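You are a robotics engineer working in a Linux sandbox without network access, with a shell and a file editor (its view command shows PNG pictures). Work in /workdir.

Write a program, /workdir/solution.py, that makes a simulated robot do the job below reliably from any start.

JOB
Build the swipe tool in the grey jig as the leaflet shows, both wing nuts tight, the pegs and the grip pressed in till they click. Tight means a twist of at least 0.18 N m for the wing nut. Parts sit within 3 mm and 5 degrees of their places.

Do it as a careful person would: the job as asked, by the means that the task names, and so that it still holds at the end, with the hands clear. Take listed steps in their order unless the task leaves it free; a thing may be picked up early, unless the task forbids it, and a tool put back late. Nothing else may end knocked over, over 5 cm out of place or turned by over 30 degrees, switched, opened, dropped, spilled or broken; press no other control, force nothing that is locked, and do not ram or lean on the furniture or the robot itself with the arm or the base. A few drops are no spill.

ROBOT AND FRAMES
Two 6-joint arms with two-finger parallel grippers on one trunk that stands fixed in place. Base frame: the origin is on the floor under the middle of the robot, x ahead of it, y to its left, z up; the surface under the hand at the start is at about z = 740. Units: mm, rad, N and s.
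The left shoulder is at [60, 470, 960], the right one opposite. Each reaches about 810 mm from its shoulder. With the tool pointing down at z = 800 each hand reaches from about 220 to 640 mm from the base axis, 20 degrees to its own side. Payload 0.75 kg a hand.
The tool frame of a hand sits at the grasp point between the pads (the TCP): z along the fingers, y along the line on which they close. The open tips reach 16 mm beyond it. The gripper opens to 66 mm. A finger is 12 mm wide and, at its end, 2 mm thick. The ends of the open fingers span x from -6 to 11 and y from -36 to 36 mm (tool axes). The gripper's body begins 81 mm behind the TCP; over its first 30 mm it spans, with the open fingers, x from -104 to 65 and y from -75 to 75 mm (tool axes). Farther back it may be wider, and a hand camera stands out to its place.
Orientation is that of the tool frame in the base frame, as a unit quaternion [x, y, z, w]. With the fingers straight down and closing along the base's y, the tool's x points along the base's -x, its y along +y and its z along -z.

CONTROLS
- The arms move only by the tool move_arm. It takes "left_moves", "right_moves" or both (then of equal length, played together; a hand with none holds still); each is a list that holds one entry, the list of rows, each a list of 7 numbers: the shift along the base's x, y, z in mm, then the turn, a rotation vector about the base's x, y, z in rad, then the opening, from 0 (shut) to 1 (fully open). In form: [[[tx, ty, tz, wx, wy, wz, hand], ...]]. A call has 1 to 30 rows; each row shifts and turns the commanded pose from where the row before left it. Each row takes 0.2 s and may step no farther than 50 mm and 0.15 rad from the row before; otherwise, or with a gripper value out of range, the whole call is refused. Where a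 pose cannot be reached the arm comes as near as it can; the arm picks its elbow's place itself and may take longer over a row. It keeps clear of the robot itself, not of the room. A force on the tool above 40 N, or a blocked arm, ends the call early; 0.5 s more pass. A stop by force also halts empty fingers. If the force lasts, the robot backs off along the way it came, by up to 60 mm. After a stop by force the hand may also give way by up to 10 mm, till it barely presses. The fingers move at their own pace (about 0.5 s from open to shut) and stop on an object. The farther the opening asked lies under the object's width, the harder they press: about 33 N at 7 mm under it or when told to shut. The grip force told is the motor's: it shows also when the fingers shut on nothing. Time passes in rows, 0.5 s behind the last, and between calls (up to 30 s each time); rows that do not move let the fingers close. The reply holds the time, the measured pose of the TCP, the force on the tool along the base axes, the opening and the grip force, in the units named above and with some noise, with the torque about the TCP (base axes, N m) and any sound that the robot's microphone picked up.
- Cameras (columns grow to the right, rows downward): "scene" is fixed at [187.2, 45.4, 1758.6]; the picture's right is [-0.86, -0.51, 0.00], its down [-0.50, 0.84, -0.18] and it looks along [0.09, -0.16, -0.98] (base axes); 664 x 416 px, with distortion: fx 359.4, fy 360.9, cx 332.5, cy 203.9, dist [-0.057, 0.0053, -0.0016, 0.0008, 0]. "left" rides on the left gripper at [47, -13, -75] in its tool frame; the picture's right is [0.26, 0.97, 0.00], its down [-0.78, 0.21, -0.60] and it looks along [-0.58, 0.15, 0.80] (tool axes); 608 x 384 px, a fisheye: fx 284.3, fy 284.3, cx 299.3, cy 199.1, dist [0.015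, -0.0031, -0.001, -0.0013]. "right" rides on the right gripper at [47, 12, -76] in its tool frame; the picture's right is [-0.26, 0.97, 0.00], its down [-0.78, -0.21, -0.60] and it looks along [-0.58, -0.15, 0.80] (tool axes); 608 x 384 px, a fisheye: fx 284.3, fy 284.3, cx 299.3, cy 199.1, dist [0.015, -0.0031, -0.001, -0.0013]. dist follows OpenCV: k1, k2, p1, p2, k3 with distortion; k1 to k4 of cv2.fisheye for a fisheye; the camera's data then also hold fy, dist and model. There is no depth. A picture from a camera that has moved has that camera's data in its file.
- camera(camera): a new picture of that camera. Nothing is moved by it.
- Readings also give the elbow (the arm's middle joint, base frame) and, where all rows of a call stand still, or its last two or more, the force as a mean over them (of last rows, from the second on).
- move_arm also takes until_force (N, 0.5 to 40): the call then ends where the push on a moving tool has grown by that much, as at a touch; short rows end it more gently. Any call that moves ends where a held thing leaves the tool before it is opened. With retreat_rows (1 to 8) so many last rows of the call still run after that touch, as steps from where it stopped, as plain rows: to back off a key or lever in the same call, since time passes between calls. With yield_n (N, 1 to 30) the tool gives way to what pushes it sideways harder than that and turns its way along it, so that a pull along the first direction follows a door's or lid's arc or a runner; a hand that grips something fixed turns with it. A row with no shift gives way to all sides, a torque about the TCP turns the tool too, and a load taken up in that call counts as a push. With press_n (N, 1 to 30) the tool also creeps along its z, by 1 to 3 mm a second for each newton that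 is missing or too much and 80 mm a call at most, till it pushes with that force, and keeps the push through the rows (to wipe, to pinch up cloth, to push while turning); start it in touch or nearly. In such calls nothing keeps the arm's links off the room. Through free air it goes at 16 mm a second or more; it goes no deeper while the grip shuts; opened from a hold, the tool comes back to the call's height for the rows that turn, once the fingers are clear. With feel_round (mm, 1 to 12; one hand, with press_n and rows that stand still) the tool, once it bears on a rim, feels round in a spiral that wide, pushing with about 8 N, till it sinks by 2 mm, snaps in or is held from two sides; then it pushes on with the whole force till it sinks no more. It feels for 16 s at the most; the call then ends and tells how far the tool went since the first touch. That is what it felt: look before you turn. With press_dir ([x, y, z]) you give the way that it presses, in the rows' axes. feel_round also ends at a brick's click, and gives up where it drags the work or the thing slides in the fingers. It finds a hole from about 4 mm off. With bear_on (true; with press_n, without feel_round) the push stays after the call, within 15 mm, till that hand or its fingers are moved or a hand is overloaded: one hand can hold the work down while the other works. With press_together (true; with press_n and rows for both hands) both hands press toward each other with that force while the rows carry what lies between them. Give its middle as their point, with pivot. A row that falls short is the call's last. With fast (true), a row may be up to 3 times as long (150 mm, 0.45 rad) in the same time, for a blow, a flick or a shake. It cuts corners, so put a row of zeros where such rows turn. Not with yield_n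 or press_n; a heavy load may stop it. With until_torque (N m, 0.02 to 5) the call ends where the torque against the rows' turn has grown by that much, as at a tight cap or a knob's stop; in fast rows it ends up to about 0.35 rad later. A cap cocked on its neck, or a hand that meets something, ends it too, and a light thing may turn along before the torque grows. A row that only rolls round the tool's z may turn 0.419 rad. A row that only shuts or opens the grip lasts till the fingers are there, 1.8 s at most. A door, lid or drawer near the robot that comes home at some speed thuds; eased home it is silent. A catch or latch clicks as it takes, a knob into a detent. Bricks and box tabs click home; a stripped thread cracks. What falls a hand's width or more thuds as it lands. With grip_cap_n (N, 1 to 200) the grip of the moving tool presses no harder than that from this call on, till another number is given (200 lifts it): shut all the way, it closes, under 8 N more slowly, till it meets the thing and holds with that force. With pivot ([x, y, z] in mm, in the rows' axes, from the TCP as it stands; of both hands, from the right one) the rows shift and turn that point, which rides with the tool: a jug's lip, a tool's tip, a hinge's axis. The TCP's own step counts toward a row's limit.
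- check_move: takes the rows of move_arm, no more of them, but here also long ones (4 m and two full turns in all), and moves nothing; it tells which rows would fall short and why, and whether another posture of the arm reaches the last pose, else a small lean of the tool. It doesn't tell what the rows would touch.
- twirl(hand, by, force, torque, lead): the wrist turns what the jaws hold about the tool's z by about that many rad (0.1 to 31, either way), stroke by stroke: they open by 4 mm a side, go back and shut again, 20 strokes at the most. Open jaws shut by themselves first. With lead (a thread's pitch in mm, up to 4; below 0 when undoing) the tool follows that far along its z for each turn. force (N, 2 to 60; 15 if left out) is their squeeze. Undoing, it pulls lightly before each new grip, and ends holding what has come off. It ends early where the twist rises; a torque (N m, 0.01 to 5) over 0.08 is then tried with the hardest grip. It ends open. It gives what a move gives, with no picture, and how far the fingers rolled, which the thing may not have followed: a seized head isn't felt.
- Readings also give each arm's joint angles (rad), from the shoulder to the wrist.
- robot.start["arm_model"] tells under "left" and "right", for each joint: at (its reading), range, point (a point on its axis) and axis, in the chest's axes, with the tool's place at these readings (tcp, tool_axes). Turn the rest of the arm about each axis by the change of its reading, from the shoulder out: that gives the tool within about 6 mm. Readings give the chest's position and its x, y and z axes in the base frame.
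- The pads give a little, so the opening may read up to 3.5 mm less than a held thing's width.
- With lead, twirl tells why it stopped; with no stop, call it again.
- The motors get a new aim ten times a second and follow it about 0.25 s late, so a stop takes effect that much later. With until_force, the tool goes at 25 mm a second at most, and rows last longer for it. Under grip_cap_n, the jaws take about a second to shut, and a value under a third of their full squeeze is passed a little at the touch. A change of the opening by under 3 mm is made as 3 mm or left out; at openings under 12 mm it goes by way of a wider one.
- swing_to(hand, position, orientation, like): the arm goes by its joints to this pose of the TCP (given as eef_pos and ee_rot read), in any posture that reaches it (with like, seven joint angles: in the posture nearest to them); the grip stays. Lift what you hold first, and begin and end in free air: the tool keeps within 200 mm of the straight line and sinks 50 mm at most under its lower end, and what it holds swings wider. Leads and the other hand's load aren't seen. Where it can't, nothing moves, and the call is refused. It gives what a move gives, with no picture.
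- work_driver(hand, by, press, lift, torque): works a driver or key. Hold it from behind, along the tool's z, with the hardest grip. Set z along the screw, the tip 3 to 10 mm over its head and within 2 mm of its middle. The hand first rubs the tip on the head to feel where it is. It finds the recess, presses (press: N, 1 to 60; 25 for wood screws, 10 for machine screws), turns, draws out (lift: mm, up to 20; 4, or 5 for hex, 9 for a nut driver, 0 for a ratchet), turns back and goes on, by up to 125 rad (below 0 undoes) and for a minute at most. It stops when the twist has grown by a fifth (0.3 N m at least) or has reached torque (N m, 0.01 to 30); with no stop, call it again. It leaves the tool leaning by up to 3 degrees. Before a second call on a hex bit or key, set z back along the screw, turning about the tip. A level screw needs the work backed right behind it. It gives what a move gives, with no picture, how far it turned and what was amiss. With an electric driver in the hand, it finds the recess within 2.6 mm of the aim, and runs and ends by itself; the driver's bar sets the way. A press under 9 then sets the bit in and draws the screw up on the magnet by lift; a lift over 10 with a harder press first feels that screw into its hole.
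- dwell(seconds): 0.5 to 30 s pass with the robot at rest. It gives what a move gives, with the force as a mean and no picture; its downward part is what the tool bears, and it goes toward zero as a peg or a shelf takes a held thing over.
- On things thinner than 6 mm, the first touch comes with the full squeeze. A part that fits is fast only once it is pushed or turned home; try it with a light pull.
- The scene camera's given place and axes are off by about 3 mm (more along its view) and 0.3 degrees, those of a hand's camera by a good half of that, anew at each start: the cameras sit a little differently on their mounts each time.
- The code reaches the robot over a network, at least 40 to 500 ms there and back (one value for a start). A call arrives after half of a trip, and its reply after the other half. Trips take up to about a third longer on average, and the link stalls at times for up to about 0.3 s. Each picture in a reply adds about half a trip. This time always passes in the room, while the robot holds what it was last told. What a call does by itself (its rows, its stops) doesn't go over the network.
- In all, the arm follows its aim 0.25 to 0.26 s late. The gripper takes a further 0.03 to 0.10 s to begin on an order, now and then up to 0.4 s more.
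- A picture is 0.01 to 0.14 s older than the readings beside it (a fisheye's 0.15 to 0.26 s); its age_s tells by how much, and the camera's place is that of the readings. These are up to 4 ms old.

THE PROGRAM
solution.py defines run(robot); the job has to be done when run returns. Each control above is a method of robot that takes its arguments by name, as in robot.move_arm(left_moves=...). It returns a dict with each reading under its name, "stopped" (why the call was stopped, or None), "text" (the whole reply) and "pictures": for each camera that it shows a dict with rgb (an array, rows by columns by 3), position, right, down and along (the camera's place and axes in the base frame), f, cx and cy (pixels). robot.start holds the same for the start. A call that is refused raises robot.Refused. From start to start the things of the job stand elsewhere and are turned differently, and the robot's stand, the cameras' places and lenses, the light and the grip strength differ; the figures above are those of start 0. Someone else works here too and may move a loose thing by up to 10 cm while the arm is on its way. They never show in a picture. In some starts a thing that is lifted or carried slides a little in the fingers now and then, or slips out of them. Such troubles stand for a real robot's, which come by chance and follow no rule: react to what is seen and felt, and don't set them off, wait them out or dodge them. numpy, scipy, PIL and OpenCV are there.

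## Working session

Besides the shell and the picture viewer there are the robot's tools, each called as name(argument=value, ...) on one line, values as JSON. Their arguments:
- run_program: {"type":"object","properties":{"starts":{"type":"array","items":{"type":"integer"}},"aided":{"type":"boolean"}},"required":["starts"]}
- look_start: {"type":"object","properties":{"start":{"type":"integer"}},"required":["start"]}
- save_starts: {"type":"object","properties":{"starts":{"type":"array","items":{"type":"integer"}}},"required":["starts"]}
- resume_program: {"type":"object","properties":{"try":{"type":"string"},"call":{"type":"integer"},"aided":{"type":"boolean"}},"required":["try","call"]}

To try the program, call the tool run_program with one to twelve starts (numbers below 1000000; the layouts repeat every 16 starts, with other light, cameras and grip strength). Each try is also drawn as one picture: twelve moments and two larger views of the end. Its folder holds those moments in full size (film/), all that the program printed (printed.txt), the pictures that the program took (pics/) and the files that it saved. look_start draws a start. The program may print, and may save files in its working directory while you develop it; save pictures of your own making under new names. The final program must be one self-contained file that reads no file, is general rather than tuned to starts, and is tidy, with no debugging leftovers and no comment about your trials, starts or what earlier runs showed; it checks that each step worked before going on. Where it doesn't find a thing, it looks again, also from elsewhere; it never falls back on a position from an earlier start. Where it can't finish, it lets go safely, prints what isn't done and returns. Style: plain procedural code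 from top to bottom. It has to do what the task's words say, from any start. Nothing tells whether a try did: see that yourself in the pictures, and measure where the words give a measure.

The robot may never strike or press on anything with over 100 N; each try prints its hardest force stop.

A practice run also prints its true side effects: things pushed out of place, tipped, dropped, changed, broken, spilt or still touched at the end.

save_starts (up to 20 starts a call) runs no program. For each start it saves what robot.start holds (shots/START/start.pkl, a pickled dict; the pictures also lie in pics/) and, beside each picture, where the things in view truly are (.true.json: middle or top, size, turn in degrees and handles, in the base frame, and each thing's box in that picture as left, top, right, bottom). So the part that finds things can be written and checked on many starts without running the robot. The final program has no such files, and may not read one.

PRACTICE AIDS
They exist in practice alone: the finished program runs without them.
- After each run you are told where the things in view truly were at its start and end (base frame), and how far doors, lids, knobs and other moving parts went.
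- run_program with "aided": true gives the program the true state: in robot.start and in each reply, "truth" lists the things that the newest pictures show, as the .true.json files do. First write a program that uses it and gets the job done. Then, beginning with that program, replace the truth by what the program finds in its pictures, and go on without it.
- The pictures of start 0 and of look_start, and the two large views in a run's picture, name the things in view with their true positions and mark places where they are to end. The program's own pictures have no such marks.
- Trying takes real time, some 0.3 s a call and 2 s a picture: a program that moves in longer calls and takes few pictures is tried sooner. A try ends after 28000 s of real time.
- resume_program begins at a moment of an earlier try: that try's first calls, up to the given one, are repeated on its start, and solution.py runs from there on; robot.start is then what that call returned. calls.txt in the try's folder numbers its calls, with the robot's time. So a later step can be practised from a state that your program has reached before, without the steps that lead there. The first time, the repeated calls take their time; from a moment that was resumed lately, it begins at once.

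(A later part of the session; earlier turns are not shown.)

```bash
cd /workdir/runs; ls; cd 032_start41*; ls; wc -l debug.txt; sed -n 1,260p debug.txt | cut -c1-220
```

```text
002_start0
003_start0
004_start15
004_start3
005_start0
006_start0
007_start0
008_start0
008_start3
009_start0
010_start0
010_start3
011_start0
012_start0
012_start3
013_start0
014_start0
015_start0
016_start0
017_start0
018_start0
019_start0
020_start0
021_start0
022_start0
023_start0
024_start15
024_start3
025_start15
025_start3
026_start16
026_start17
026_start18
026_start20
026_start21
026_start22
026_start23
026_start24
026_start25
026_start26
026_start27
026_start28
027_start0
027_start3
028_start3
029_start32
029_start33
029_start34
029_start35
029_start36
029_start37
029_start40
029_start41
029_start42
029_start44
030_start41
031_start41
032_start41
calls.txt
debug.txt
film
film.png
log.pkl
pics
printed.txt
solution.py
282 debug.txt
touch 0 0 [6.0 4.7 2.7 1.5 1.3 1.2 1.2 1.2 1.2 1.2 1.2]
skip 0 30
skip 0 -30
skip 180 30
touch 0 15 [5.1 3.8 2.9 1.6 1.5 1.5 1.5 1.5 1.5 1.5 1.5]
touch 0 0 [5.9 5.0 3.5 2.7 1.7 1.2 1.2 1.2 1.2 1.2 1.2]
#336 v9 locate wing nut r [-20 -133 -15] n 3 match 0.29 merit 5.3 moved [0 0 -0] tilt 118 true[-0 0 0] tilt 118
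#336 v9 == first wing nut [-20 -133 -15] loose  
#336 v9 plan r cost 26.4 loose lean 10>10 at [-2 -0 8] stage [-69 -63 -3]
#341 v10   hover share 0.89 match 0.27 [-0.0 -0.1 -0.0 -0.5 0.3 -0.0] true[-0 0 1] tilt 118
   at grasp [-0.31 -0.5  -1.47 -0.02 -0.31 -0.1 ]
   width 30.9 of 32.0
   put [-1.44  0.05  2.35 -0.36  0.05 -0.3 ]
#358 v13 locate wing nut r [-71 -62 -1] n 3 match 0.28 merit 5.5 moved [0 1 -2] tilt 118 true[-0 0 1] tilt 118
#358 v13 == first wing nut [-71 -62 -4] loose  
#366 v16 locate wing nut l [-71 -62 -4] n 3 match 0.21 merit 4.2 moved [-0 0 0] tilt 118 true[-0 0 0] tilt 118
#366 v16 plan l cost 9.7 loose lean 30>54 at [-0 0 9] stage [-69 -63 2]
#372 v17   hover share 0.62 match 0.24 [-0.2 -0.1 -0.1 -0.2 0.0 -0.1] true[-0 0 0] tilt 118
   at grasp [ 0.25  0.61  1.76 -0.1   0.33  0.32]
   width 30.9 of 32.1
   put [-1.76  1.23  1.8   0.31  0.35 -0.18]
#392 v20 locate wing nut r [-71 -61 4] n 3 match 0.30 merit 5.8 moved [2 8 -4] tilt 1 true[-0 0 0] tilt 0
#392 v20 == first wing nut [-69 -54 -0] loose  
#392 v20 plan r cost 0.5  lean 21>20 at [0 0 13] final
#397 v21   hover share 0.83 match 0.27 [-0.2 0.0 0.0 0.1 0.1 0.3] true[0 0 0] tilt 0
   at grasp [ 0.   -0.24 -1.6   0.17  0.15  0.06]
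   width 30.9 of 32
#403 v22   hand 0.89 0.25 2.8 [-0.0 0.1 -0.2 0.1 0.8 0.3] (2.9) cal true[-0 -0 0] tilt 1
#406 v23   hand 0.73 0.18 1.9 [-0.3 0.6 0.1 -0.2 -0.5 0.5] (1.8) cal true[-1 0 -0] tilt 7
#408 v24   hand 0.74 0.21 2.2 [-0.5 0.6 0.1 -0.3 -1.4 0.3] (2.5) cal true[-1 0 -0] tilt 7
#412 v24   over (0, 0) err 0.4 [-0.2 0.1 25.7] tilt 0.1 yaw 19.9 F [-2 -3 2] true[-1 0 0] tilt 7
#421 v25   hand 0.75 0.19 2.0 [-0.4 0.5 0.2 -0.2 -0.9 0.4] (2.3) cal true[-0 -0 0] tilt 7
#421 v25   over down err 0.0 [-0.8 0.6 18.9] tilt 0.4 yaw 19.9 F [0 1 3] true[-0 -0 0] tilt 7
#422 v25   over release err 0.0 [-0.5 0.5 18.6] tilt 0.5 yaw 19.7 F [0 0 5] true[-0 0 -1] tilt 8
#431 v28 locate wing nut r [-1 -36 28] n 3 match 0.22 merit 4.1 moved [0 -0 -2] tilt 0 true[0 1 0] tilt 0
#431 v28 == first wing nut [-0 -36 26] engaged h 16.9 
#446 v28   stroke r lean 8 q2 0.64 idle 42 span 225/225 w 21.4 off [-2.6 4.8 -1.3] tq 2 11 6 7 5 3 4 3 15 6
      nut match 0.05 z 16.8 turned 183+87 cal true[-1 -0 -1] tilt 0
Trying again: the wing nut is not to be seen on its stud.
#460 v32 locate wing nut r [-0 -35 26] n 3 match 0.22 merit 4.1 moved [0 -1 -0] tilt 1 true[-0 0 -1] tilt 0
#460 v32 == first wing nut [-0 -36 26] engaged h 16.6 
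#476 v32   stroke r lean 8 q2 0.65 idle 38 span 235/235 w 21.4 off [-3.5 8.1 -1.6] tq 8 3 2 6 -1 2 4 6 10 15
      nut match 0.24 z 15.6 turned 197-31 cal true[-0 0 0] tilt 0
#496 v33   stroke r lean 8 q2 0.65 idle 39 span 250/250 w 21.4 off [-2.3 5.1 -2.6] tq 5 8 -1 3 6 13 1 -2 3 11 12
      nut match 0.19 z 15.4 turned 211-13 cal true[0 1 -0] tilt 0
#513 v34   stroke r lean 8 q2 0.64 idle 42 span 235/235 w 21.1 off [-1.4 2.8 -1.5] tq 1 5 1 10 9 6 7 11 7 5
      nut match 0.26 z 14.8 turned 193-6 cal true[-0 1 0] tilt 0
#535 v35   stroke r lean 8 q2 0.64 idle 39 span 225/225 w 21.4 off [-2.2 6.3 -2.6] tq 4 6 2 -0 5 8 4 5 2 7
      nut match 0.24 z 14.0 turned 186-18 cal true[-0 1 -0] tilt 0
#553 v36   stroke r lean 8 q2 0.62 idle 38 span 235/235 w 21.1 off [-2.7 4.1 -2.4] tq -3 1 -5 -0 10 8 2 9 7 6
      nut match 0.22 z 13.6 turned 197-8 cal true[-0 1 0] tilt 0
#571 v37   stroke r lean 8 q2 0.63 idle 42 span 230/230 w 21.4 off [-5.0 10.5 0.3] tq 0 -0 -1 -0 8 10 4 8 3 12
      nut match 0.17 z 13.4 turned 188-64 cal true[0 1 1] tilt 0
#593 v38   stroke r lean 8 q2 0.63 idle 42 span 285/285 w 21.4 off [-2.1 6.0 -2.5] tq 6 1 12 7 3 -1 10 2 7 9 6 12
      nut match 0.27 z 12.4 turned 243-15 cal true[-0 0 1] tilt 0
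#611 v39   stroke r lean 8 q2 0.62 idle 40 span 235/235 w 21.4 off [-2.4 7.0 -1.7] tq 2 7 -2 1 8 8 -1 7 4 9
      nut match 0.23 z 11.5 turned 195-26 cal true[0 1 1] tilt 0
#640 v40   stroke r lean 8 q2 0.62 idle 39 span 240/245 w 21.4 off [-6.2 10.6 -0.9] tq 2 -2 4 -1 8 1 4 2 9 6 3 3 0 4 2 0 1 5 8 20
      nut match 0.26 z 11.6 turned 201-70 cal true[0 1 0] tilt 0
        0.08 [-0.11 -0.06 0.06] [-4 -4 3] [-1.8 0.9 -2.3] 21.1 P[427.0, -25.0, 768.0] -90.0 0 [3.0, 82.0]
        0.07 [0.10 -0.31 0.05] [-13 -12 2] [-2.6 0.9 -2.8] 21.1 P[427.0, -25.0, 768.0] -90.0 0 [3.0, 82.0]
        0.03 [0.13 -0.27 0.02] [-8 -6 2] [-2.3 1.2 -3.1] 21.1 P[427.0, -25.0, 768.0] -90.0 0 [3.0, 82.0]
        0.04 [0.13 -0.29 0.02] [-16 -14 2] [-3.2 1.0 -3.8] 21.1 P[427.0, -25.0, 768.0] -90.0 0 [3.0, 82.0]
        0.05 [-0.20 0.09 0.04] [-10 -10 2] [-2.9 1.0 -3.4] 21.1 P[427.0, -25.0, 768.0] -90.0 0 [3.0, 82.0]
        0.10 [-0.24 0.11 0.09] [-4 -2 3] [-3.2 1.6 -3.5] 21.1 P[427.0, -25.0, 768.0] -90.0 0 [3.0, 82.0]
        -0.02 [0.23 -0.12 -0.01] [-12 -13 1] [-3.6 1.4 -3.6] 21.1 P[427.0, -25.0, 768.0] -90.0 0 [3.0, 82.0]
        0.02 [0.14 -0.22 0.01] [-13 -12 -0] [-4.3 2.6 -3.7] 21.1 P[427.0, -25.0, 768.0] -90.0 0 [2.0, 82.0]
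        0.02 [0.22 -0.16 0.02] [-15 -13 0] [-4.7 3.4 -3.5] 21.4 P[427.0, -25.0, 768.0] -90.0 0 [-2.0, 82.0]
        0.02 [0.25 -0.19 0.02] [-10 -8 2] [-4.3 3.9 -3.4] 21.4 P[428.0, -25.0, 768.0] -90.0 0 [-6.0, 82.0]
        0.06 [0.05 0.06 0.07] [-9 -7 1] [-4.6 4.4 -3.3] 21.4 P[428.0, -25.0, 768.0] -90.0 0 [-11.0, 82.0]
        0.08 [-0.17 -0.04 0.06] [-1 0 2] [-5.1 4.9 -3.2] 21.4 P[427.0, -25.0, 768.0] -90.0 0 [-16.0, 82.0]
        0.02 [-0.14 0.26 0.04] [1 3 2] [-5.1 5.4 -3.2] 21.4 P[427.0, -25.0, 768.0] -90.0 0 [-22.0, 82.0]
        0.05 [-0.20 0.10 0.04] [15 15 3] [-4.7 6.0 -4.1] 21.4 P[427.0, -25.0, 769.0] -90.0 0 [-28.0, 82.0]
        0.08 [0.11 -0.30 0.06] [-8 -6 0] [-5.6 5.5 -3.9] 21.4 P[427.0, -25.0, 769.0] -90.0 0 [-40.0, 82.0]
        0.16 [-0.31 0.06 0.14] [9 9 0] [-5.2 6.0 -3.7] 21.4 P[427.0, -25.0, 768.0] -90.0 0 [-45.0, 82.0]
        0.14 [-0.31 0.05 0.12] [14 14 2] [-4.8 6.6 -3.6] 21.1 P[427.0, -25.0, 768.0] -90.0 0 [-51.0, 82.0]
        0.09 [-0.04 0.04 0.09] [2 2 1] [-4.8 6.9 -3.2] 21.4 P[427.0, -25.0, 769.0] -90.0 0 [-57.0, 82.0]
        0.09 [0.00 0.00 0.09] [1 1 1] [-4.7 7.0 -3.1] 21.4 P[427.0, -25.0, 769.0] -90.0 0 [-59.0, 82.0]
#668 v41   stroke r lean 8 q2 0.66 idle 40 span 110/110 w 21.4 off [-4.9 7.3 -3.1] tq 8 7 3 4 5 10 -2 2 2 2 6 8 2 5 8 16 14 9 9
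      nut match 0.21 z 12.3 turned 70-4 cal true[-0 0 -0] tilt 0
#696 v42   stroke r lean 8 q2 0.62 idle 41 span 230/230 w 21.1 off [-2.1 4.6 -4.3] tq -4 4 -3 -0 3 9 6 9 8 1 7 -1 7 -2 10 5 8 10 12 12
      nut match 0.23 z 10.9 turned 189-10 cal true[-0 1 0] tilt 0
#722 v43   stroke r lean 8 q2 0.64 idle 40 span 192/230 w 21.4 off [-7.2 6.6 -4.0] tq 0 -4 4 -1 5 6 -4 1 4 1 1 9 3 1 -1 13
      nut match 0.17 z 12.0 turned 152-45 cal true[0 0 -1] tilt 0
        0.09 [-0.26 0.14 0.08] [5 4 3] [0.2 -0.2 -1.7] 21.8 P[427.0, -25.0, 768.0] -90.0 0 [10.0, 82.0]
        0.02 [-0.16 0.05 0.01] [-4 -3 2] [-0.9 -0.8 -2.8] 21.8 P[427.0, -25.0, 768.0] -90.0 0 [10.0, 82.0]
        0.01 [0.18 -0.22 0.01] [-15 -14 1] [-1.8 -1.3 -3.0] 21.8 P[427.0, -25.0, 768.0] -90.0 0 [10.0, 82.0]
        0.06 [0.07 -0.21 0.05] [-11 -10 1] [-1.4 -0.8 -3.5] 21.8 P[427.0, -25.0, 768.0] -90.0 0 [10.0, 82.0]
        0.03 [0.02 -0.20 0.01] [-10 -9 2] [-1.7 -0.5 -3.8] 21.8 P[427.0, -25.0, 768.0] -90.0 0 [10.0, 82.0]
        0.07 [0.07 -0.30 0.05] [-15 -14 1] [-3.1 0.4 -3.6] 21.8 P[427.0, -25.0, 768.0] -90.0 0 [10.0, 82.0]
        -0.04 [0.22 -0.03 -0.02] [-6 -5 2] [-3.2 1.6 -3.6] 21.8 P[427.0, -25.0, 768.0] -90.0 0 [10.0, 82.0]
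        -0.03 [0.30 -0.15 -0.02] [-15 -14 0] [-4.3 2.1 -3.3] 22.1 P[428.0, -25.0, 768.0] -90.0 0 [4.0, 82.0]
        0.06 [0.09 -0.23 0.05] [-4 -3 2] [-3.9 3.0 -3.5] 19.7 P[428.0, -25.0, 770.0] -90.0 1 [0.0, 82.0]
        0.03 [0.20 -0.02 0.05] [-6 -4 2] [-4.3 3.5 -3.7] 19.7 P[428.0, -25.0, 769.0] -90.0 0 [-5.0, 82.0]
        0.02 [0.16 0.00 0.03] [-6 -4 2] [-5.2 3.6 -3.9] 19.7 P[428.0, -25.0, 768.0] -90.0 0 [-9.0, 82.0]
        0.00 [0.12 -0.03 0.01] [-9 -8 1] [-5.7 4.0 -3.6] 20.1 P[427.0, -25.0, 768.0] -90.0 0 [-12.0, 82.0]
        0.01 [0.13 -0.01 0.02] [-8 -6 0] [-6.0 4.4 -3.6] 20.1 P[427.0, -25.0, 768.0] -90.0 0 [-17.0, 82.0]
        0.07 [-0.10 0.05 0.07] [-1 0 1] [-6.0 4.9 -3.4] 20.1 P[427.0, -25.0, 768.0] -90.0 0 [-23.0, 82.0]
        0.13 [-0.12 -0.09 0.11] [-5 -4 0] [-6.1 5.4 -3.2] 20.1 P[427.0, -25.0, 769.0] -90.0 0 [-28.0, 82.0]
        0.16 [-0.09 -0.12 0.14] [-9 -6 2] [-5.8 5.9 -3.1] 20.4 P[427.0, -25.0, 769.0] -90.0 0 [-33.0, 82.0]
        0.14 [-0.30 0.01 0.12] [4 6 1] [-5.4 6.6 -3.3] 20.4 P[427.0, -25.0, 768.0] -90.0 0 [-38.0, 82.0]
        0.12 [0.18 -0.29 0.10] [-12 -10 1] [-5.3 6.8 -2.0] 20.4 P[427.0, -25.0, 769.0] -90.0 1 [-43.0, 82.0]
#751 v44   stroke r lean 8 q2 0.64 idle 38 span 108/108 w 20.4 off [-5.7 6.9 -2.0] tq 9 2 1 6 3 7 -4 -3 6 3 2 0 1 7 13 16 14 12
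      nut match 0.19 z 10.7 turned 70-18 cal true[0 1 0] tilt 0
#765 v45   stroke r lean 8 q2 0.68 idle 40 span 72/250 w 20.7 off [1.5 1.3 -0.8] tq -3 2 3 11 11 22
      nut match 0.09 z 11.8 turned 32+58 cal true[-0 1 -1] tilt 0
        0.01 [-0.24 0.22 0.01] [-3 -3 13] [2.8 1.6 10.9] 19.4 P[428.0, -24.0, 769.0] -90.0 0 [-70.0, 82.0]
        0.10 [-0.02 -0.27 0.07] [-13 -13 12] [3.8 1.5 11.0] 19.7 P[428.0, -24.0, 769.0] -90.0 0 [-70.0, 82.0]
        0.08 [-0.30 0.14 0.06] [-0 -1 13] [5.1 1.2 11.4] 19.4 P[428.0, -24.0, 769.0] -90.0 0 [-70.0, 82.0]
        0.07 [0.11 -0.25 0.06] [-10 -11 10] [6.3 0.9 11.3] 19.4 P[428.0, -24.0, 769.0] -90.0 0 [-70.0, 82.0]
        0.10 [-0.19 0.24 0.10] [-1 -4 11] [7.3 0.1 11.4] 19.4 P[428.0, -24.0, 768.0] -90.0 0 [-70.0, 82.0]
        0.11 [-0.36 0.09 0.08] [8 5 11] [7.6 0.2 11.5] 22.1 P[428.0, -25.0, 768.0] -90.0 0 [-70.0, 82.0]
        0.09 [-0.23 0.29 0.09] [4 2 12] [9.1 -0.5 11.8] 22.1 P[427.0, -25.0, 768.0] -90.0 0 [-70.0, 82.0]
        0.20 [-0.30 0.04 0.17] [6 1 12] [9.8 -1.4 11.9] 22.1 P[427.0, -25.0, 768.0] -90.0 0 [-70.0, 82.0]
        0.15 [-0.24 0.03 0.13] [-0 -1 11] [10.6 -2.7 11.9] 22.1 P[427.0, -25.0, 768.0] -90.0 0 [-70.0, 82.0]
        0.10 [-0.01 -0.23 0.08] [-4 -8 11] [11.8 -3.9 11.9] 22.1 P[427.0, -25.0, 768.0] -90.0 0 [-71.0, 82.0]
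        0.10 [0.09 -0.24 0.09] [-3 -6 10] [12.6 -4.7 11.9] 22.1 P[427.0, -25.0, 768.0] -90.0 0 [-71.0, 82.0]
        0.14 [0.08 -0.19 0.13] [-10 -12 10] [13.3 -5.8 11.8] 22.1 P[427.0, -25.0, 768.0] -90.0 0 [-71.0, 82.0]
        0.10 [0.10 -0.20 0.09] [-8 -11 8] [13.7 -7.3 11.9] 21.8 P[427.0, -25.0, 768.0] -90.0 0 [-71.0, 82.0]
        0.14 [0.07 -0.17 0.13] [-9 -13 11] [14.3 -8.7 11.8] 22.1 P[427.0, -25.0, 768.0] -90.0 0 [-71.0, 82.0]
        0.18 [-0.04 -0.01 0.18] [3 -2 14] [14.7 -9.1 11.7] 22.4 P[427.0, -24.0, 769.0] -90.0 0 [-70.0, 82.0]
        0.16 [0.02 -0.16 0.15] [-6 -10 12] [14.8 -10.2 11.4] 22.4 P[427.0, -24.0, 769.0] -90.0 0 [-70.0, 82.0]
        0.23 [0.02 -0.20 0.22] [-12 -16 13] [15.1 -11.2 11.2] 22.4 P[427.0, -24.0, 769.0] -90.0 0 [-70.0, 82.0]
        0.13 [0.11 -0.10 0.13] [-12 -15 12] [15.1 -11.7 11.0] 20.1 P[427.0, -24.0, 769.0] -90.0 0 [-70.0, 82.0]
        0.17 [0.08 -0.11 0.17] [-13 -16 13] [15.2 -11.7 10.9] 20.4 P[427.0, -24.0, 769.0] -90.0 0 [-70.0, 82.0]
#801 v46   stroke r lean 8 q2 0.58 idle 40 span 110/110 w 20.4 off [15.1 -11.9 10.9] tq 1 10 8 7 10 11 9 20 15 10 10 14 10 14 18 16 23 13 17
      nut match 0.31 z 10.8 turned 70+48 cal true[0 1 0] tilt 0
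#812 v47   stroke r lean 8 q2 0.66 idle 38 span 48/220 w 21.4 off [1.8 -0.8 -1.7] tq 2 2 7 16
Trying again: stopped in row 3 (right hand): the held thing left the tool.
#824 v50 locate wing nut r [0 -36 20] n 3 match 0.22 merit 3.8 moved [-0 -0 -0] tilt 2 true[0 0 0] tilt 0
#824 v50 == first wing nut [-0 -36 20] engaged h 10.8 
#834 v50   stroke r lean 8 q2 0.68 idle 40 span 48/220 w 21.1 off [1.9 -1.3 -3.9] tq -1 -0 2 19
      nut match 0.18 z 10.5 turned 8-7 cal true[-0 0 0] tilt 0
        0.04 [0.22 -0.18 0.04] [-10 -8 1] [-1.7 -0.6 -4.1] 19.7 P[427.0, -25.0, 768.0] -90.0 0 [-74.0, 82.0]
        -0.03 [0.23 -0.08 -0.02] [-7 -7 2] [-1.1 -1.1 -4.2] 19.7 P[427.0, -25.0, 768.0] -90.0 0 [-74.0, 82.0]
        -0.03 [-0.10 0.27 -0.01] [6 5 2] [-1.2 -2.0 -6.8] 19.7 P[427.0, -25.0, 768.0] -90.0 0 [-74.0, 82.0]
        0.03 [-0.22 0.22 0.03] [11 9 2] [-1.2 -2.5 -6.5] 19.7 P[427.0, -25.0, 768.0] -90.0 0 [-74.0, 82.0]
        0.07 [-0.18 0.32 0.08] [14 12 4] [-0.3 -3.5 -6.8] 19.7 P[427.0, -25.0, 768.0] -90.0 0 [-74.0, 82.0]
        0.07 [0.04 -0.21 0.06] [-1 -3 1] [-0.4 -3.6 -6.7] 19.7 P[427.0, -24.0, 768.0] -90.0 0 [-74.0, 82.0]
        0.01 [-0.12 0.29 0.02] [6 4 1] [-0.7 -3.2 -6.7] 19.7 P[427.0, -24.0, 768.0] -90.0 0 [-74.0, 82.0]
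        0.02 [-0.01 0.05 0.02] [2 0 1] [-0.5 -3.5 -6.8] 20.1 P[427.0, -24.0, 768.0] -90.0 0 [-74.0, 82.0]
        0.12 [0.14 -0.13 0.13] [4 3 3] [-0.3 -4.1 -7.2] 20.7 P[428.0, -24.0, 769.0] -90.0 0 [-74.0, 82.0]
        0.16 [0.30 0.00 0.19] [6 4 3] [-1.0 -4.7 -7.4] 21.8 P[428.0, -24.0, 769.0] -90.0 0 [-74.0, 82.0]
        0.31 [0.14 -0.31 0.30] [-2 -4 4] [-1.8 -5.3 -7.8] 22.4 P[428.0, -24.0, 769.0] -90.0 0 [-75.0, 82.0]
#855 v51   stroke r lean 8 q2 0.66 idle 41 span 66/111 w 22.4 off [-1.7 -5.7 -7.8] tq 4 -3 -3 3 7 7 1 2 12 16 31
      nut match 0.09 z 11.1 turned 25-55  true[0 1 6] tilt 3
        0.07 [-0.08 -0.09 0.05] [-7 -8 2] [-1.6 -0.9 -3.6] 19.7 P[428.0, -25.0, 768.0] -90.0 0 [-75.0, 82.0]
        0.05 [0.17 -0.24 0.04] [-5 -4 2] [-1.6 -0.1 -4.2] 19.7 P[428.0, -25.0, 768.0] -90.0 0 [-75.0, 82.0]
        0.06 [0.15 -0.27 0.05] [-5 -6 1] [-2.0 -1.3 -6.6] 19.7 P[428.0, -25.0, 768.0] -90.0 0 [-75.0, 82.0]
        0.00 [-0.21 0.31 0.01] [14 13 3] [-1.1 -1.7 -6.8] 19.7 P[428.0, -25.0, 768.0] -90.0 0 [-75.0, 82.0]
        -0.02 [0.19 -0.14 -0.01] [6 4 2] [0.2 -2.6 -6.7] 19.4 P[428.0, -25.0, 768.0] -90.0 0 [-75.0, 82.0]
        0.12 [0.02 -0.27 0.10] [-2 -4 1] [0.0 -3.5 -6.3] 19.7 P[427.0, -25.0, 768.0] -90.0 0 [-75.0, 82.0]
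        -0.01 [-0.15 0.26 0.00] [7 5 2] [0.5 -3.3 -6.3] 19.7 P[427.0, -25.0, 768.0] -90.0 0 [-75.0, 82.0]
        0.12 [-0.03 -0.20 0.10] [0 -1 2] [1.2 -3.8 -6.6] 19.7 P[427.0, -25.0, 768.0] -90.0 0 [-75.0, 82.0]
        0.05 [-0.22 0.37 0.06] [13 9 5] [1.6 -4.2 -6.8] 19.7 P[427.0, -24.0, 768.0] -90.0 0 [-75.0, 82.0]
        0.18 [0.05 -0.06 0.18] [3 2 4] [1.5 -5.1 -6.8] 20.1 P[427.0, -24.0, 768.0] -90.0 0 [-75.0, 82.0]
        0.05 [0.05 0.08 0.06] [-1 -3 4] [1.1 -5.6 -6.8] 20.1 P[428.0, -25.0, 768.0] -90.0 0 [-75.0, 82.0]
        0.03 [0.15 -0.19 0.03] [-7 -9 1] [0.7 -6.3 -7.0] 19.7 P[428.0, -25.0, 768.0] -90.0 0 [-75.0, 82.0]
        0.07 [-0.10 0.15 0.07] [9 5 3] [0.7 -5.5 -6.9] 20.1 P[428.0, -25.0, 768.0] -90.0 0 [-75.0, 82.0]
        0.05 [0.02 0.12 0.06] [-1 -2 1] [0.4 -6.0 -6.9] 20.7 P[428.0, -24.0, 768.0] -90.0 0 [-75.0, 82.0]
        0.06 [0.26 -0.18 0.08] [-9 -12 1] [-0.0 -6.4 -7.0] 21.1 P[428.0, -24.0, 768.0] -90.0 0 [-75.0, 82.0]
        0.13 [0.27 0.00 0.17] [3 2 4] [-0.3 -6.7 -7.3] 21.8 P[428.0, -24.0, 769.0] -90.0 0 [-76.0, 82.0]
        0.21 [0.32 -0.19 0.24] [-10 -13 4] [-1.5 -7.2 -7.7] 22.1 P[428.0, -24.0, 769.0] -90.0 0 [-77.0, 82.0]
        0.38 [0.06 -0.19 0.38] [1 -2 6] [-2.3 -7.2 -7.9] 22.4 P[428.0, -24.0, 769.0] -90.0 0 [-77.0, 82.0]
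        0.35 [0.18 -0.23 0.36] [-7 -8 7] [-3.0 -7.0 -7.6] 22.4 P[428.0, -24.0, 769.0] -90.0 0 [-78.0, 82.0]
#887 v52   stroke r lean 8 q2 0.68 idle 41 span 111/111 w 22.4 off [-2.6 -7.5 -7.6] tq 7 5 6 0 -2 12 -1 12 5 18 5 3 7 5 6 13 21 38 35
      nut match 0.03 z 10.8 turned 70-19  true[-4 2 17] tilt 8
Trying again: the wing nut is not to be seen on its stud.
#901 v56 locate wing nut r [-0 -36 20] n 3 match 0.22 merit 3.6 moved [-0 0 -0] tilt 0 true[-0 0 0] tilt 0
#901 v56 == first wing nut [-0 -36 20] engaged h 10.8 
#913 v56   stroke r lean 8 q2 0.67 idle 40 span 84/215 w 20.1 off [-3.1 -5.1 -3.1] tq -3 3 7 2 0 5 26
      nut match 0.26 z 10.2 turned 44-47 cal true[-1 0 1] tilt 0
        0.08 [-0.21 0.09 0.07] [2 1 4] [-1.5 0.8 -3.0] 20.7 P[427.0, -25.0, 768.0] -90.0 0 [-74.0, 82.0]
        -0.02 [0.03 0.11 -0.01] [-3 -4 3] [-1.1 0.6 -3.2] 20.7 P[427.0, -25.0, 768.0] -90.0 0 [-74.0, 82.0]
        0.06 [-0.09 -0.12 0.04] [-5 -4 2] [-0.8 0.2 -3.5] 20.7 P[427.0, -25.0, 768.0] -90.0 0 [-74.0, 82.0]
        -0.02 [-0.07 0.21 -0.01] [6 5 1] [-2.0 0.2 -6.8] 20.7 P[427.0, -25.0, 768.0] -90.0 0 [-74.0, 82.0]
        -0.01 [-0.15 0.31 0.00] [10 8 1] [-2.0 -0.3 -7.2] 20.7 P[427.0, -25.0, 768.0] -90.0 0 [-74.0, 82.0]
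        -0.03 [0.14 0.02 -0.01] [-7 -6 0] [-2.5 -0.5 -6.9] 20.7 P[427.0, -25.0, 768.0] -90.0 0 [-74.0, 82.0]
        0.07 [0.09 0.03 0.08] [-10 -9 -0] [-1.4 -0.6 -6.6] 21.1 P[427.0, -25.0, 769.0] -90.0 0 [-74.0, 82.0]
        0.08 [-0.29 0.15 0.06] [10 8 -0] [-1.3 -0.8 -7.4] 21.4 P[428.0, -25.0, 768.0] -90.0 0 [-84.0, 82.0]
        0.00 [0.25 -0.10 0.02] [-8 -8 -0] [-0.8 -0.9 -7.1] 21.8 P[427.0, -25.0, 768.0] -90.0 0 [-84.0, 82.0]
        0.10 [0.21 -0.18 0.11] [-10 -11 0] [-0.4 -2.3 -6.5] 21.8 P[427.0, -25.0, 769.0] -90.0 0 [-85.0, 82.0]
        0.23 [0.04 0.08 0.24] [-1 -2 1] [-0.5 -2.5 -6.7] 22.1 P[428.0, -25.0, 769.0] -90.0 0 [-89.0, 82.0]
        0.27 [0.20 -0.17 0.28] [-14 -15 -1] [-0.6 -2.8 -6.7] 22.4 P[428.0, -25.0, 769.0] -90.0 0 [-94.0, 82.0]
        0.30 [0.26 -0.16 0.32] [-13 -14 -0] [-0.6 -2.7 -6.5] 22.4 P[428.0, -25.0, 769.0] -90.0 0 [-100.0, 82.0]
        0.42 [0.02 0.00 0.43] [-4 -6 2] [-0.5 -2.6 -6.6] 22.8 P[428.0, -25.0, 769.0] -90.0 0 [-105.0, 82.0]
#942 v57   stroke r lean 8 q2 0.62 idle 42 span 84/112 w 22.8 off [-0.3 -3.1 -6.6] tq 8 -2 6 -2 -1 -3 7 8 0 10 23 27 30 42
Trying again: stopped in row 3 (right hand): the held thing left the tool.
#954 v60 locate wing nut r [-1 -36 20] n 3 match 0.25 merit 4.2 moved [1 0 -1] tilt 1 true[-1 1 1] tilt 0
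#954 v60 == first wing nut [0 -36 19] engaged h 10.4 
#965 v60   stroke r lean 8 q2 0.68 idle 42 span 60/190 w 22.4 off [-0.4 -2.4 -6.4] tq 1 2 -1 2 12
      nut match 0.05 z 9.8 turned 18+9 cal true[-1 0 1] tilt 0
Trying again: the wing nut is not to be seen on its stud.
#979 v64 locate wing nut r [-0 -36 19] n 3 match 0.25 merit 4.2 moved [0 0 0] tilt 1 true[-1 1 0] tilt 0
#979 v64 == first wing nut [-0 -36 20] engaged h 10.8 
#989 v64   stroke r lean 8 q2 0.67 idle 42 span 60/190 w 22.8 off [-0.4 -2.9 -3.7] tq 3 -1 5 4 14
      nut match 0.15 z 10.4 turned 18-17 cal true[0 1 1] tilt 0
        0.05 [0.12 -0.30 0.03] [-14 -14 2] [-2.5 -0.5 -2.0] 20.7 P[428.0, -24.0, 768.0] -90.0 0 [-105.0, 82.0]
        -0.08 [0.28 -0.15 -0.07] [-8 -7 1] [-2.1 -0.4 -2.5] 20.7 P[428.0, -24.0, 768.0] -90.0 0 [-105.0, 82.0]
        -0.03 [-0.12 0.28 -0.02] [7 7 2] [-1.6 -0.4 -2.8] 20.7 P[428.0, -24.0, 768.0] -90.0 0 [-105.0, 82.0]
        0.09 [0.10 -0.29 0.07] [-5 -5 2] [-2.4 -0.1 -3.0] 20.7 P[428.0, -24.0, 768.0] -90.0 0 [-105.0, 82.0]
        0.00 [-0.02 0.19 0.02] [6 4 1] [-3.1 -0.5 -5.7] 20.7 P[428.0, -24.0, 768.0] -90.0 0 [-105.0, 82.0]
        -0.00 [0.21 -0.20 0.00] [-11 -10 -1] [-3.6 -1.0 -5.9] 20.7 P[428.0, -24.0, 768.0] -90.0 0 [-105.0, 82.0]
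        0.01 [0.00 0.19 0.03] [1 0 0] [-2.9 -1.6 -5.5] 20.7 P[427.0, -24.0, 768.0] -90.0 0 [-105.0, 82.0]
        0.30 [0.24 -0.18 0.31] [-8 -8 0] [-2.5 -2.0 -5.0] 22.1 P[427.0, -25.0, 769.0] -90.0 0 [-106.0, 82.0]
#1010 v65   stroke r lean 8 q2 0.64 idle 38 span 48/108 w 22.1 off [-2.5 -2.2 -5.0] tq 5 -8 -3 9 0 -0 1 30
Trying again: stopped in row 3 (right hand): the held thing left the tool.
#1022 v68 locate wing nut r [1 -36 20] n 3 match 0.26 merit 4.5 moved [-1 -0 -0] tilt 0 true[-0 -0 0] tilt 0
#1022 v68 == first wing nut [-0 -36 20] engaged h 10.9 
#1036 v68   stroke r lean 8 q2 0.67 idle 38 span 84/185 w 21.8 off [-6.7 -1.1 -6.5] tq 2 -3 -0 -2 9 7 15
      nut match 0.06 z 10.0 turned 46+63 cal true[-0 -1 1] tilt 0
Trying again: the wing nut is not to be seen on its stud.
#1050 v72 locate wing nut r [-1 -36 20] n 3 match 0.26 merit 4.3 moved [1 0 -0] tilt 1 true[0 -0 0] tilt 0
#1050 v72 == first wing nut [0 -36 20] engaged h 10.7 
#1062 v72   stroke r lean 8 q2 0.67 idle 42 span 72/190 w 23.5 off [-3.0 -2.4 -6.5] tq -1 5 -0 1 7 18
      nut match 0.16 z 11.4 turned 30-31 cal true[-1 0 -0] tilt 0
        0.08 [-0.28 0.18 0.07] [7 6 2] [-1.7 -0.4 -4.4] 20.7 P[428.0, -25.0, 768.0] -90.0 0 [-107.0, 82.0]
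        0.01 [0.15 -0.26 0.00] [-4 -4 1] [-1.5 -0.8 -4.6] 20.7 P[428.0, -25.0, 768.0] -90.0 0 [-107.0, 82.0]
        0.02 [0.09 -0.07 0.02] [-2 -3 1] [-1.5 -0.7 -4.7] 20.7 P[428.0, -25.0, 768.0] -90.0 0 [-107.0, 82.0]
        -0.05 [-0.12 0.26 -0.04] [7 6 1] [-1.4 -0.6 -4.8] 20.7 P[428.0, -25.0, 768.0] -90.0 0 [-107.0, 82.0]
        -0.02 [-0.09 0.30 0.00] [6 6 1] [-1.4 -0.8 -4.9] 20.7 P[428.0, -25.0, 768.0] -90.0 0 [-107.0, 82.0]
        -0.06 [0.25 -0.05 -0.04] [-8 -7 -0] [-2.1 -0.9 -5.8] 20.7 P[428.0, -25.0, 768.0] -90.0 0 [-107.0, 82.0]
        -0.01 [-0.03 0.14 0.00] [5 4 0] [-2.2 -0.8 -6.2] 20.7 P[428.0, -25.0, 768.0] -90.0 0 [-107.0, 82.0]
        -0.00 [0.26 -0.16 0.01] [-8 -8 -0] [-1.9 -0.9 -6.3] 20.7 P[428.0, -25.0, 768.0] -90.0 0 [-107.0, 82.0]
        0.28 [0.26 -0.20 0.29] [-8 -8 -0] [-1.8 -1.0 -6.4] 22.1 P[428.0, -25.0, 769.0] -90.0 0 [-107.0, 82.0]
        0.44 [0.27 -0.21 0.46] [-10 -10 0] [-2.1 -1.1 -6.4] 22.8 P[428.0, -25.0, 769.0] -90.0 0 [-110.0, 82.0]
#1083 v73   stroke r lean 8 q2 0.64 idle 41 span 60/111 w 22.8 off [-1.9 -1.4 -6.4] tq 8 1 2 -5 -2 -6 -1 -0 28 44
Trying again: stopped in row 3 (right hand): the held thing left the tool.
#1095 v76 locate wing nut r [0 -36 20] n 3 match 0.27 merit 4.5 moved [-0 -0 -0] tilt 0 true[-1 0 0] tilt 0
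#1095 v76 == first wing nut [0 -36 20] engaged h 10.7 
#1115 v76   stroke r lean 8 q2 0.59 idle 42 span 180/185 w 20.4 off [-13.3 12.2 -3.2] tq -2 -4 -1 -7 6 7 1 -1 3 -0 1 1 9 10 14
      nut match 0.21 z 10.4 turned 138+43 cal true[-0 -0 1] tilt 0
        -0.03 [-0.11 0.10 -0.03] [3 1 3] [-0.9 0.8 -1.8] 20.7 P[427.0, -25.0, 768.0] -90.0 0 [-110.0, 82.0]
        -0.01 [0.03 0.09 0.00] [-3 -4 3] [-1.0 0.4 -3.0] 20.7 P[427.0, -25.0, 768.0] -90.0 0 [-110.0, 82.0]
        0.03 [0.06 -0.13 0.02] [-9 -8 1] [-1.7 -0.2 -3.9] 20.7 P[427.0, -25.0, 768.0] -90.0 0 [-110.0, 82.0]
        -0.02 [-0.10 0.32 0.00] [3 2 3] [-1.2 -0.1 -4.0] 20.7 P[427.0, -25.0, 768.0] -90.0 0 [-110.0, 82.0]
        -0.02 [0.24 -0.11 0.00] [-6 -5 1] [-1.3 -0.5 -4.2] 20.7 P[427.0, -25.0, 768.0] -90.0 0 [-110.0, 82.0]
        -0.05 [-0.09 0.25 -0.04] [6 4 2] [-1.1 -0.0 -4.3] 20.7 P[427.0, -25.0, 768.0] -90.0 0 [-110.0, 82.0]
        0.08 [0.14 -0.06 0.09] [-2 -4 2] [-1.4 -0.4 -4.4] 21.1 P[428.0, -25.0, 768.0] -90.0 0 [-110.0, 82.0]
        0.26 [-0.16 0.26 0.27] [4 3 4] [-1.5 -0.6 -4.4] 22.4 P[428.0, -25.0, 769.0] -90.0 0 [-111.0, 82.0]
        0.47 [0.13 -0.09 0.48] [-9 -8 2] [-1.6 -0.6 -4.4] 23.5 P[428.0, -25.0, 769.0] -90.0 0 [-114.0, 82.0]
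#1136 v77   stroke r lean 8 q2 0.64 idle 38 span 54/108 w 23.5 off [-1.5 -0.9 -4.5] tq -3 -1 3 -2 -2 -5 8 26 47
Trying again: stopped in row 3 (right hand): the held thing left the tool.
#1148 v80 locate wing nut r [-0 -36 20] n 3 match 0.26 merit 4.4 moved [0 0 -0] tilt 1 true[-1 1 0] tilt 0
#1148 v80 == first wing nut [0 -36 20] engaged h 10.7 
#1159 v80   stroke r lean 8 q2 0.67 idle 41 span 48/180 w 21.4 off [0.7 -1.2 -4.5] tq -3 -5 4 13
      nut match 0.25 z 10.1 turned 7-7 cal true[0 1 1] tilt 0
        -0.06 [-0.10 0.29 -0.04] [1 -0 3] [-1.7 0.5 -2.1] 20.7 P[427.0, -24.0, 768.0] -90.0 0 [-114.0, 82.0]
        -0.05 [0.14 -0.03 -0.04] [-4 -3 1] [-2.0 -0.2 -3.7] 20.7 P[427.0, -24.0, 768.0] -90.0 0 [-114.0, 82.0]
        0.05 [0.11 -0.24 0.04] [-11 -10 1] [-2.3 -0.5 -4.0] 20.7 P[427.0, -24.0, 768.0] -90.0 0 [-114.0, 82.0]
        -0.02 [-0.14 0.24 -0.01] [10 9 0] [-2.6 -1.3 -7.3] 20.7 P[427.0, -24.0, 768.0] -90.0 0 [-114.0, 82.0]
        -0.02 [-0.20 0.28 -0.02] [8 8 0] [-2.2 -1.3 -7.1] 20.7 P[427.0, -24.0, 768.0] -90.0 0 [-114.0, 82.0]
        -0.01 [-0.14 0.25 0.00] [2 1 1] [-2.8 -1.3 -6.4] 20.7 P[427.0, -24.0, 768.0] -90.0 0 [-114.0, 82.0]
        -0.02 [0.29 -0.13 0.00] [-10 -8 0] [-2.9 -1.5 -6.7] 20.7 P[427.0, -24.0, 768.0] -90.0 0 [-114.0, 82.0]
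        0.02 [0.12 -0.02 0.03] [-8 -7 2] [-2.7 -1.7 -6.6] 21.1 P[427.0, -24.0, 768.0] -90.0 0 [-114.0, 82.0]
        0.10 [0.16 -0.13 0.11] [-8 -8 1] [-3.2 -1.7 -6.6] 22.1 P[427.0, -24.0, 769.0] -90.0 0 [-114.0, 82.0]
        0.13 [0.23 -0.17 0.14] [-9 -9 1] [-4.1 -2.0 -6.9] 22.8 P[428.0, -24.0, 769.0] -90.0 0 [-114.0, 82.0]
        0.34 [-0.08 -0.01 0.33] [7 6 6] [-4.4 -1.8 -7.0] 23.5 P[428.0, -24.0, 769.0] -90.0 0 [-116.0, 82.0]
#1183 v81   stroke r lean 8 q2 0.66 idle 41 span 66/111 w 23.5 off [-4.2 -2.2 -7.0] tq -6 -5 5 -2 -2 -1 -2 2 10 13 34
      nut match 0.20 z 10.5 turned 25-21 cal true[0 0 0] tilt 0
```

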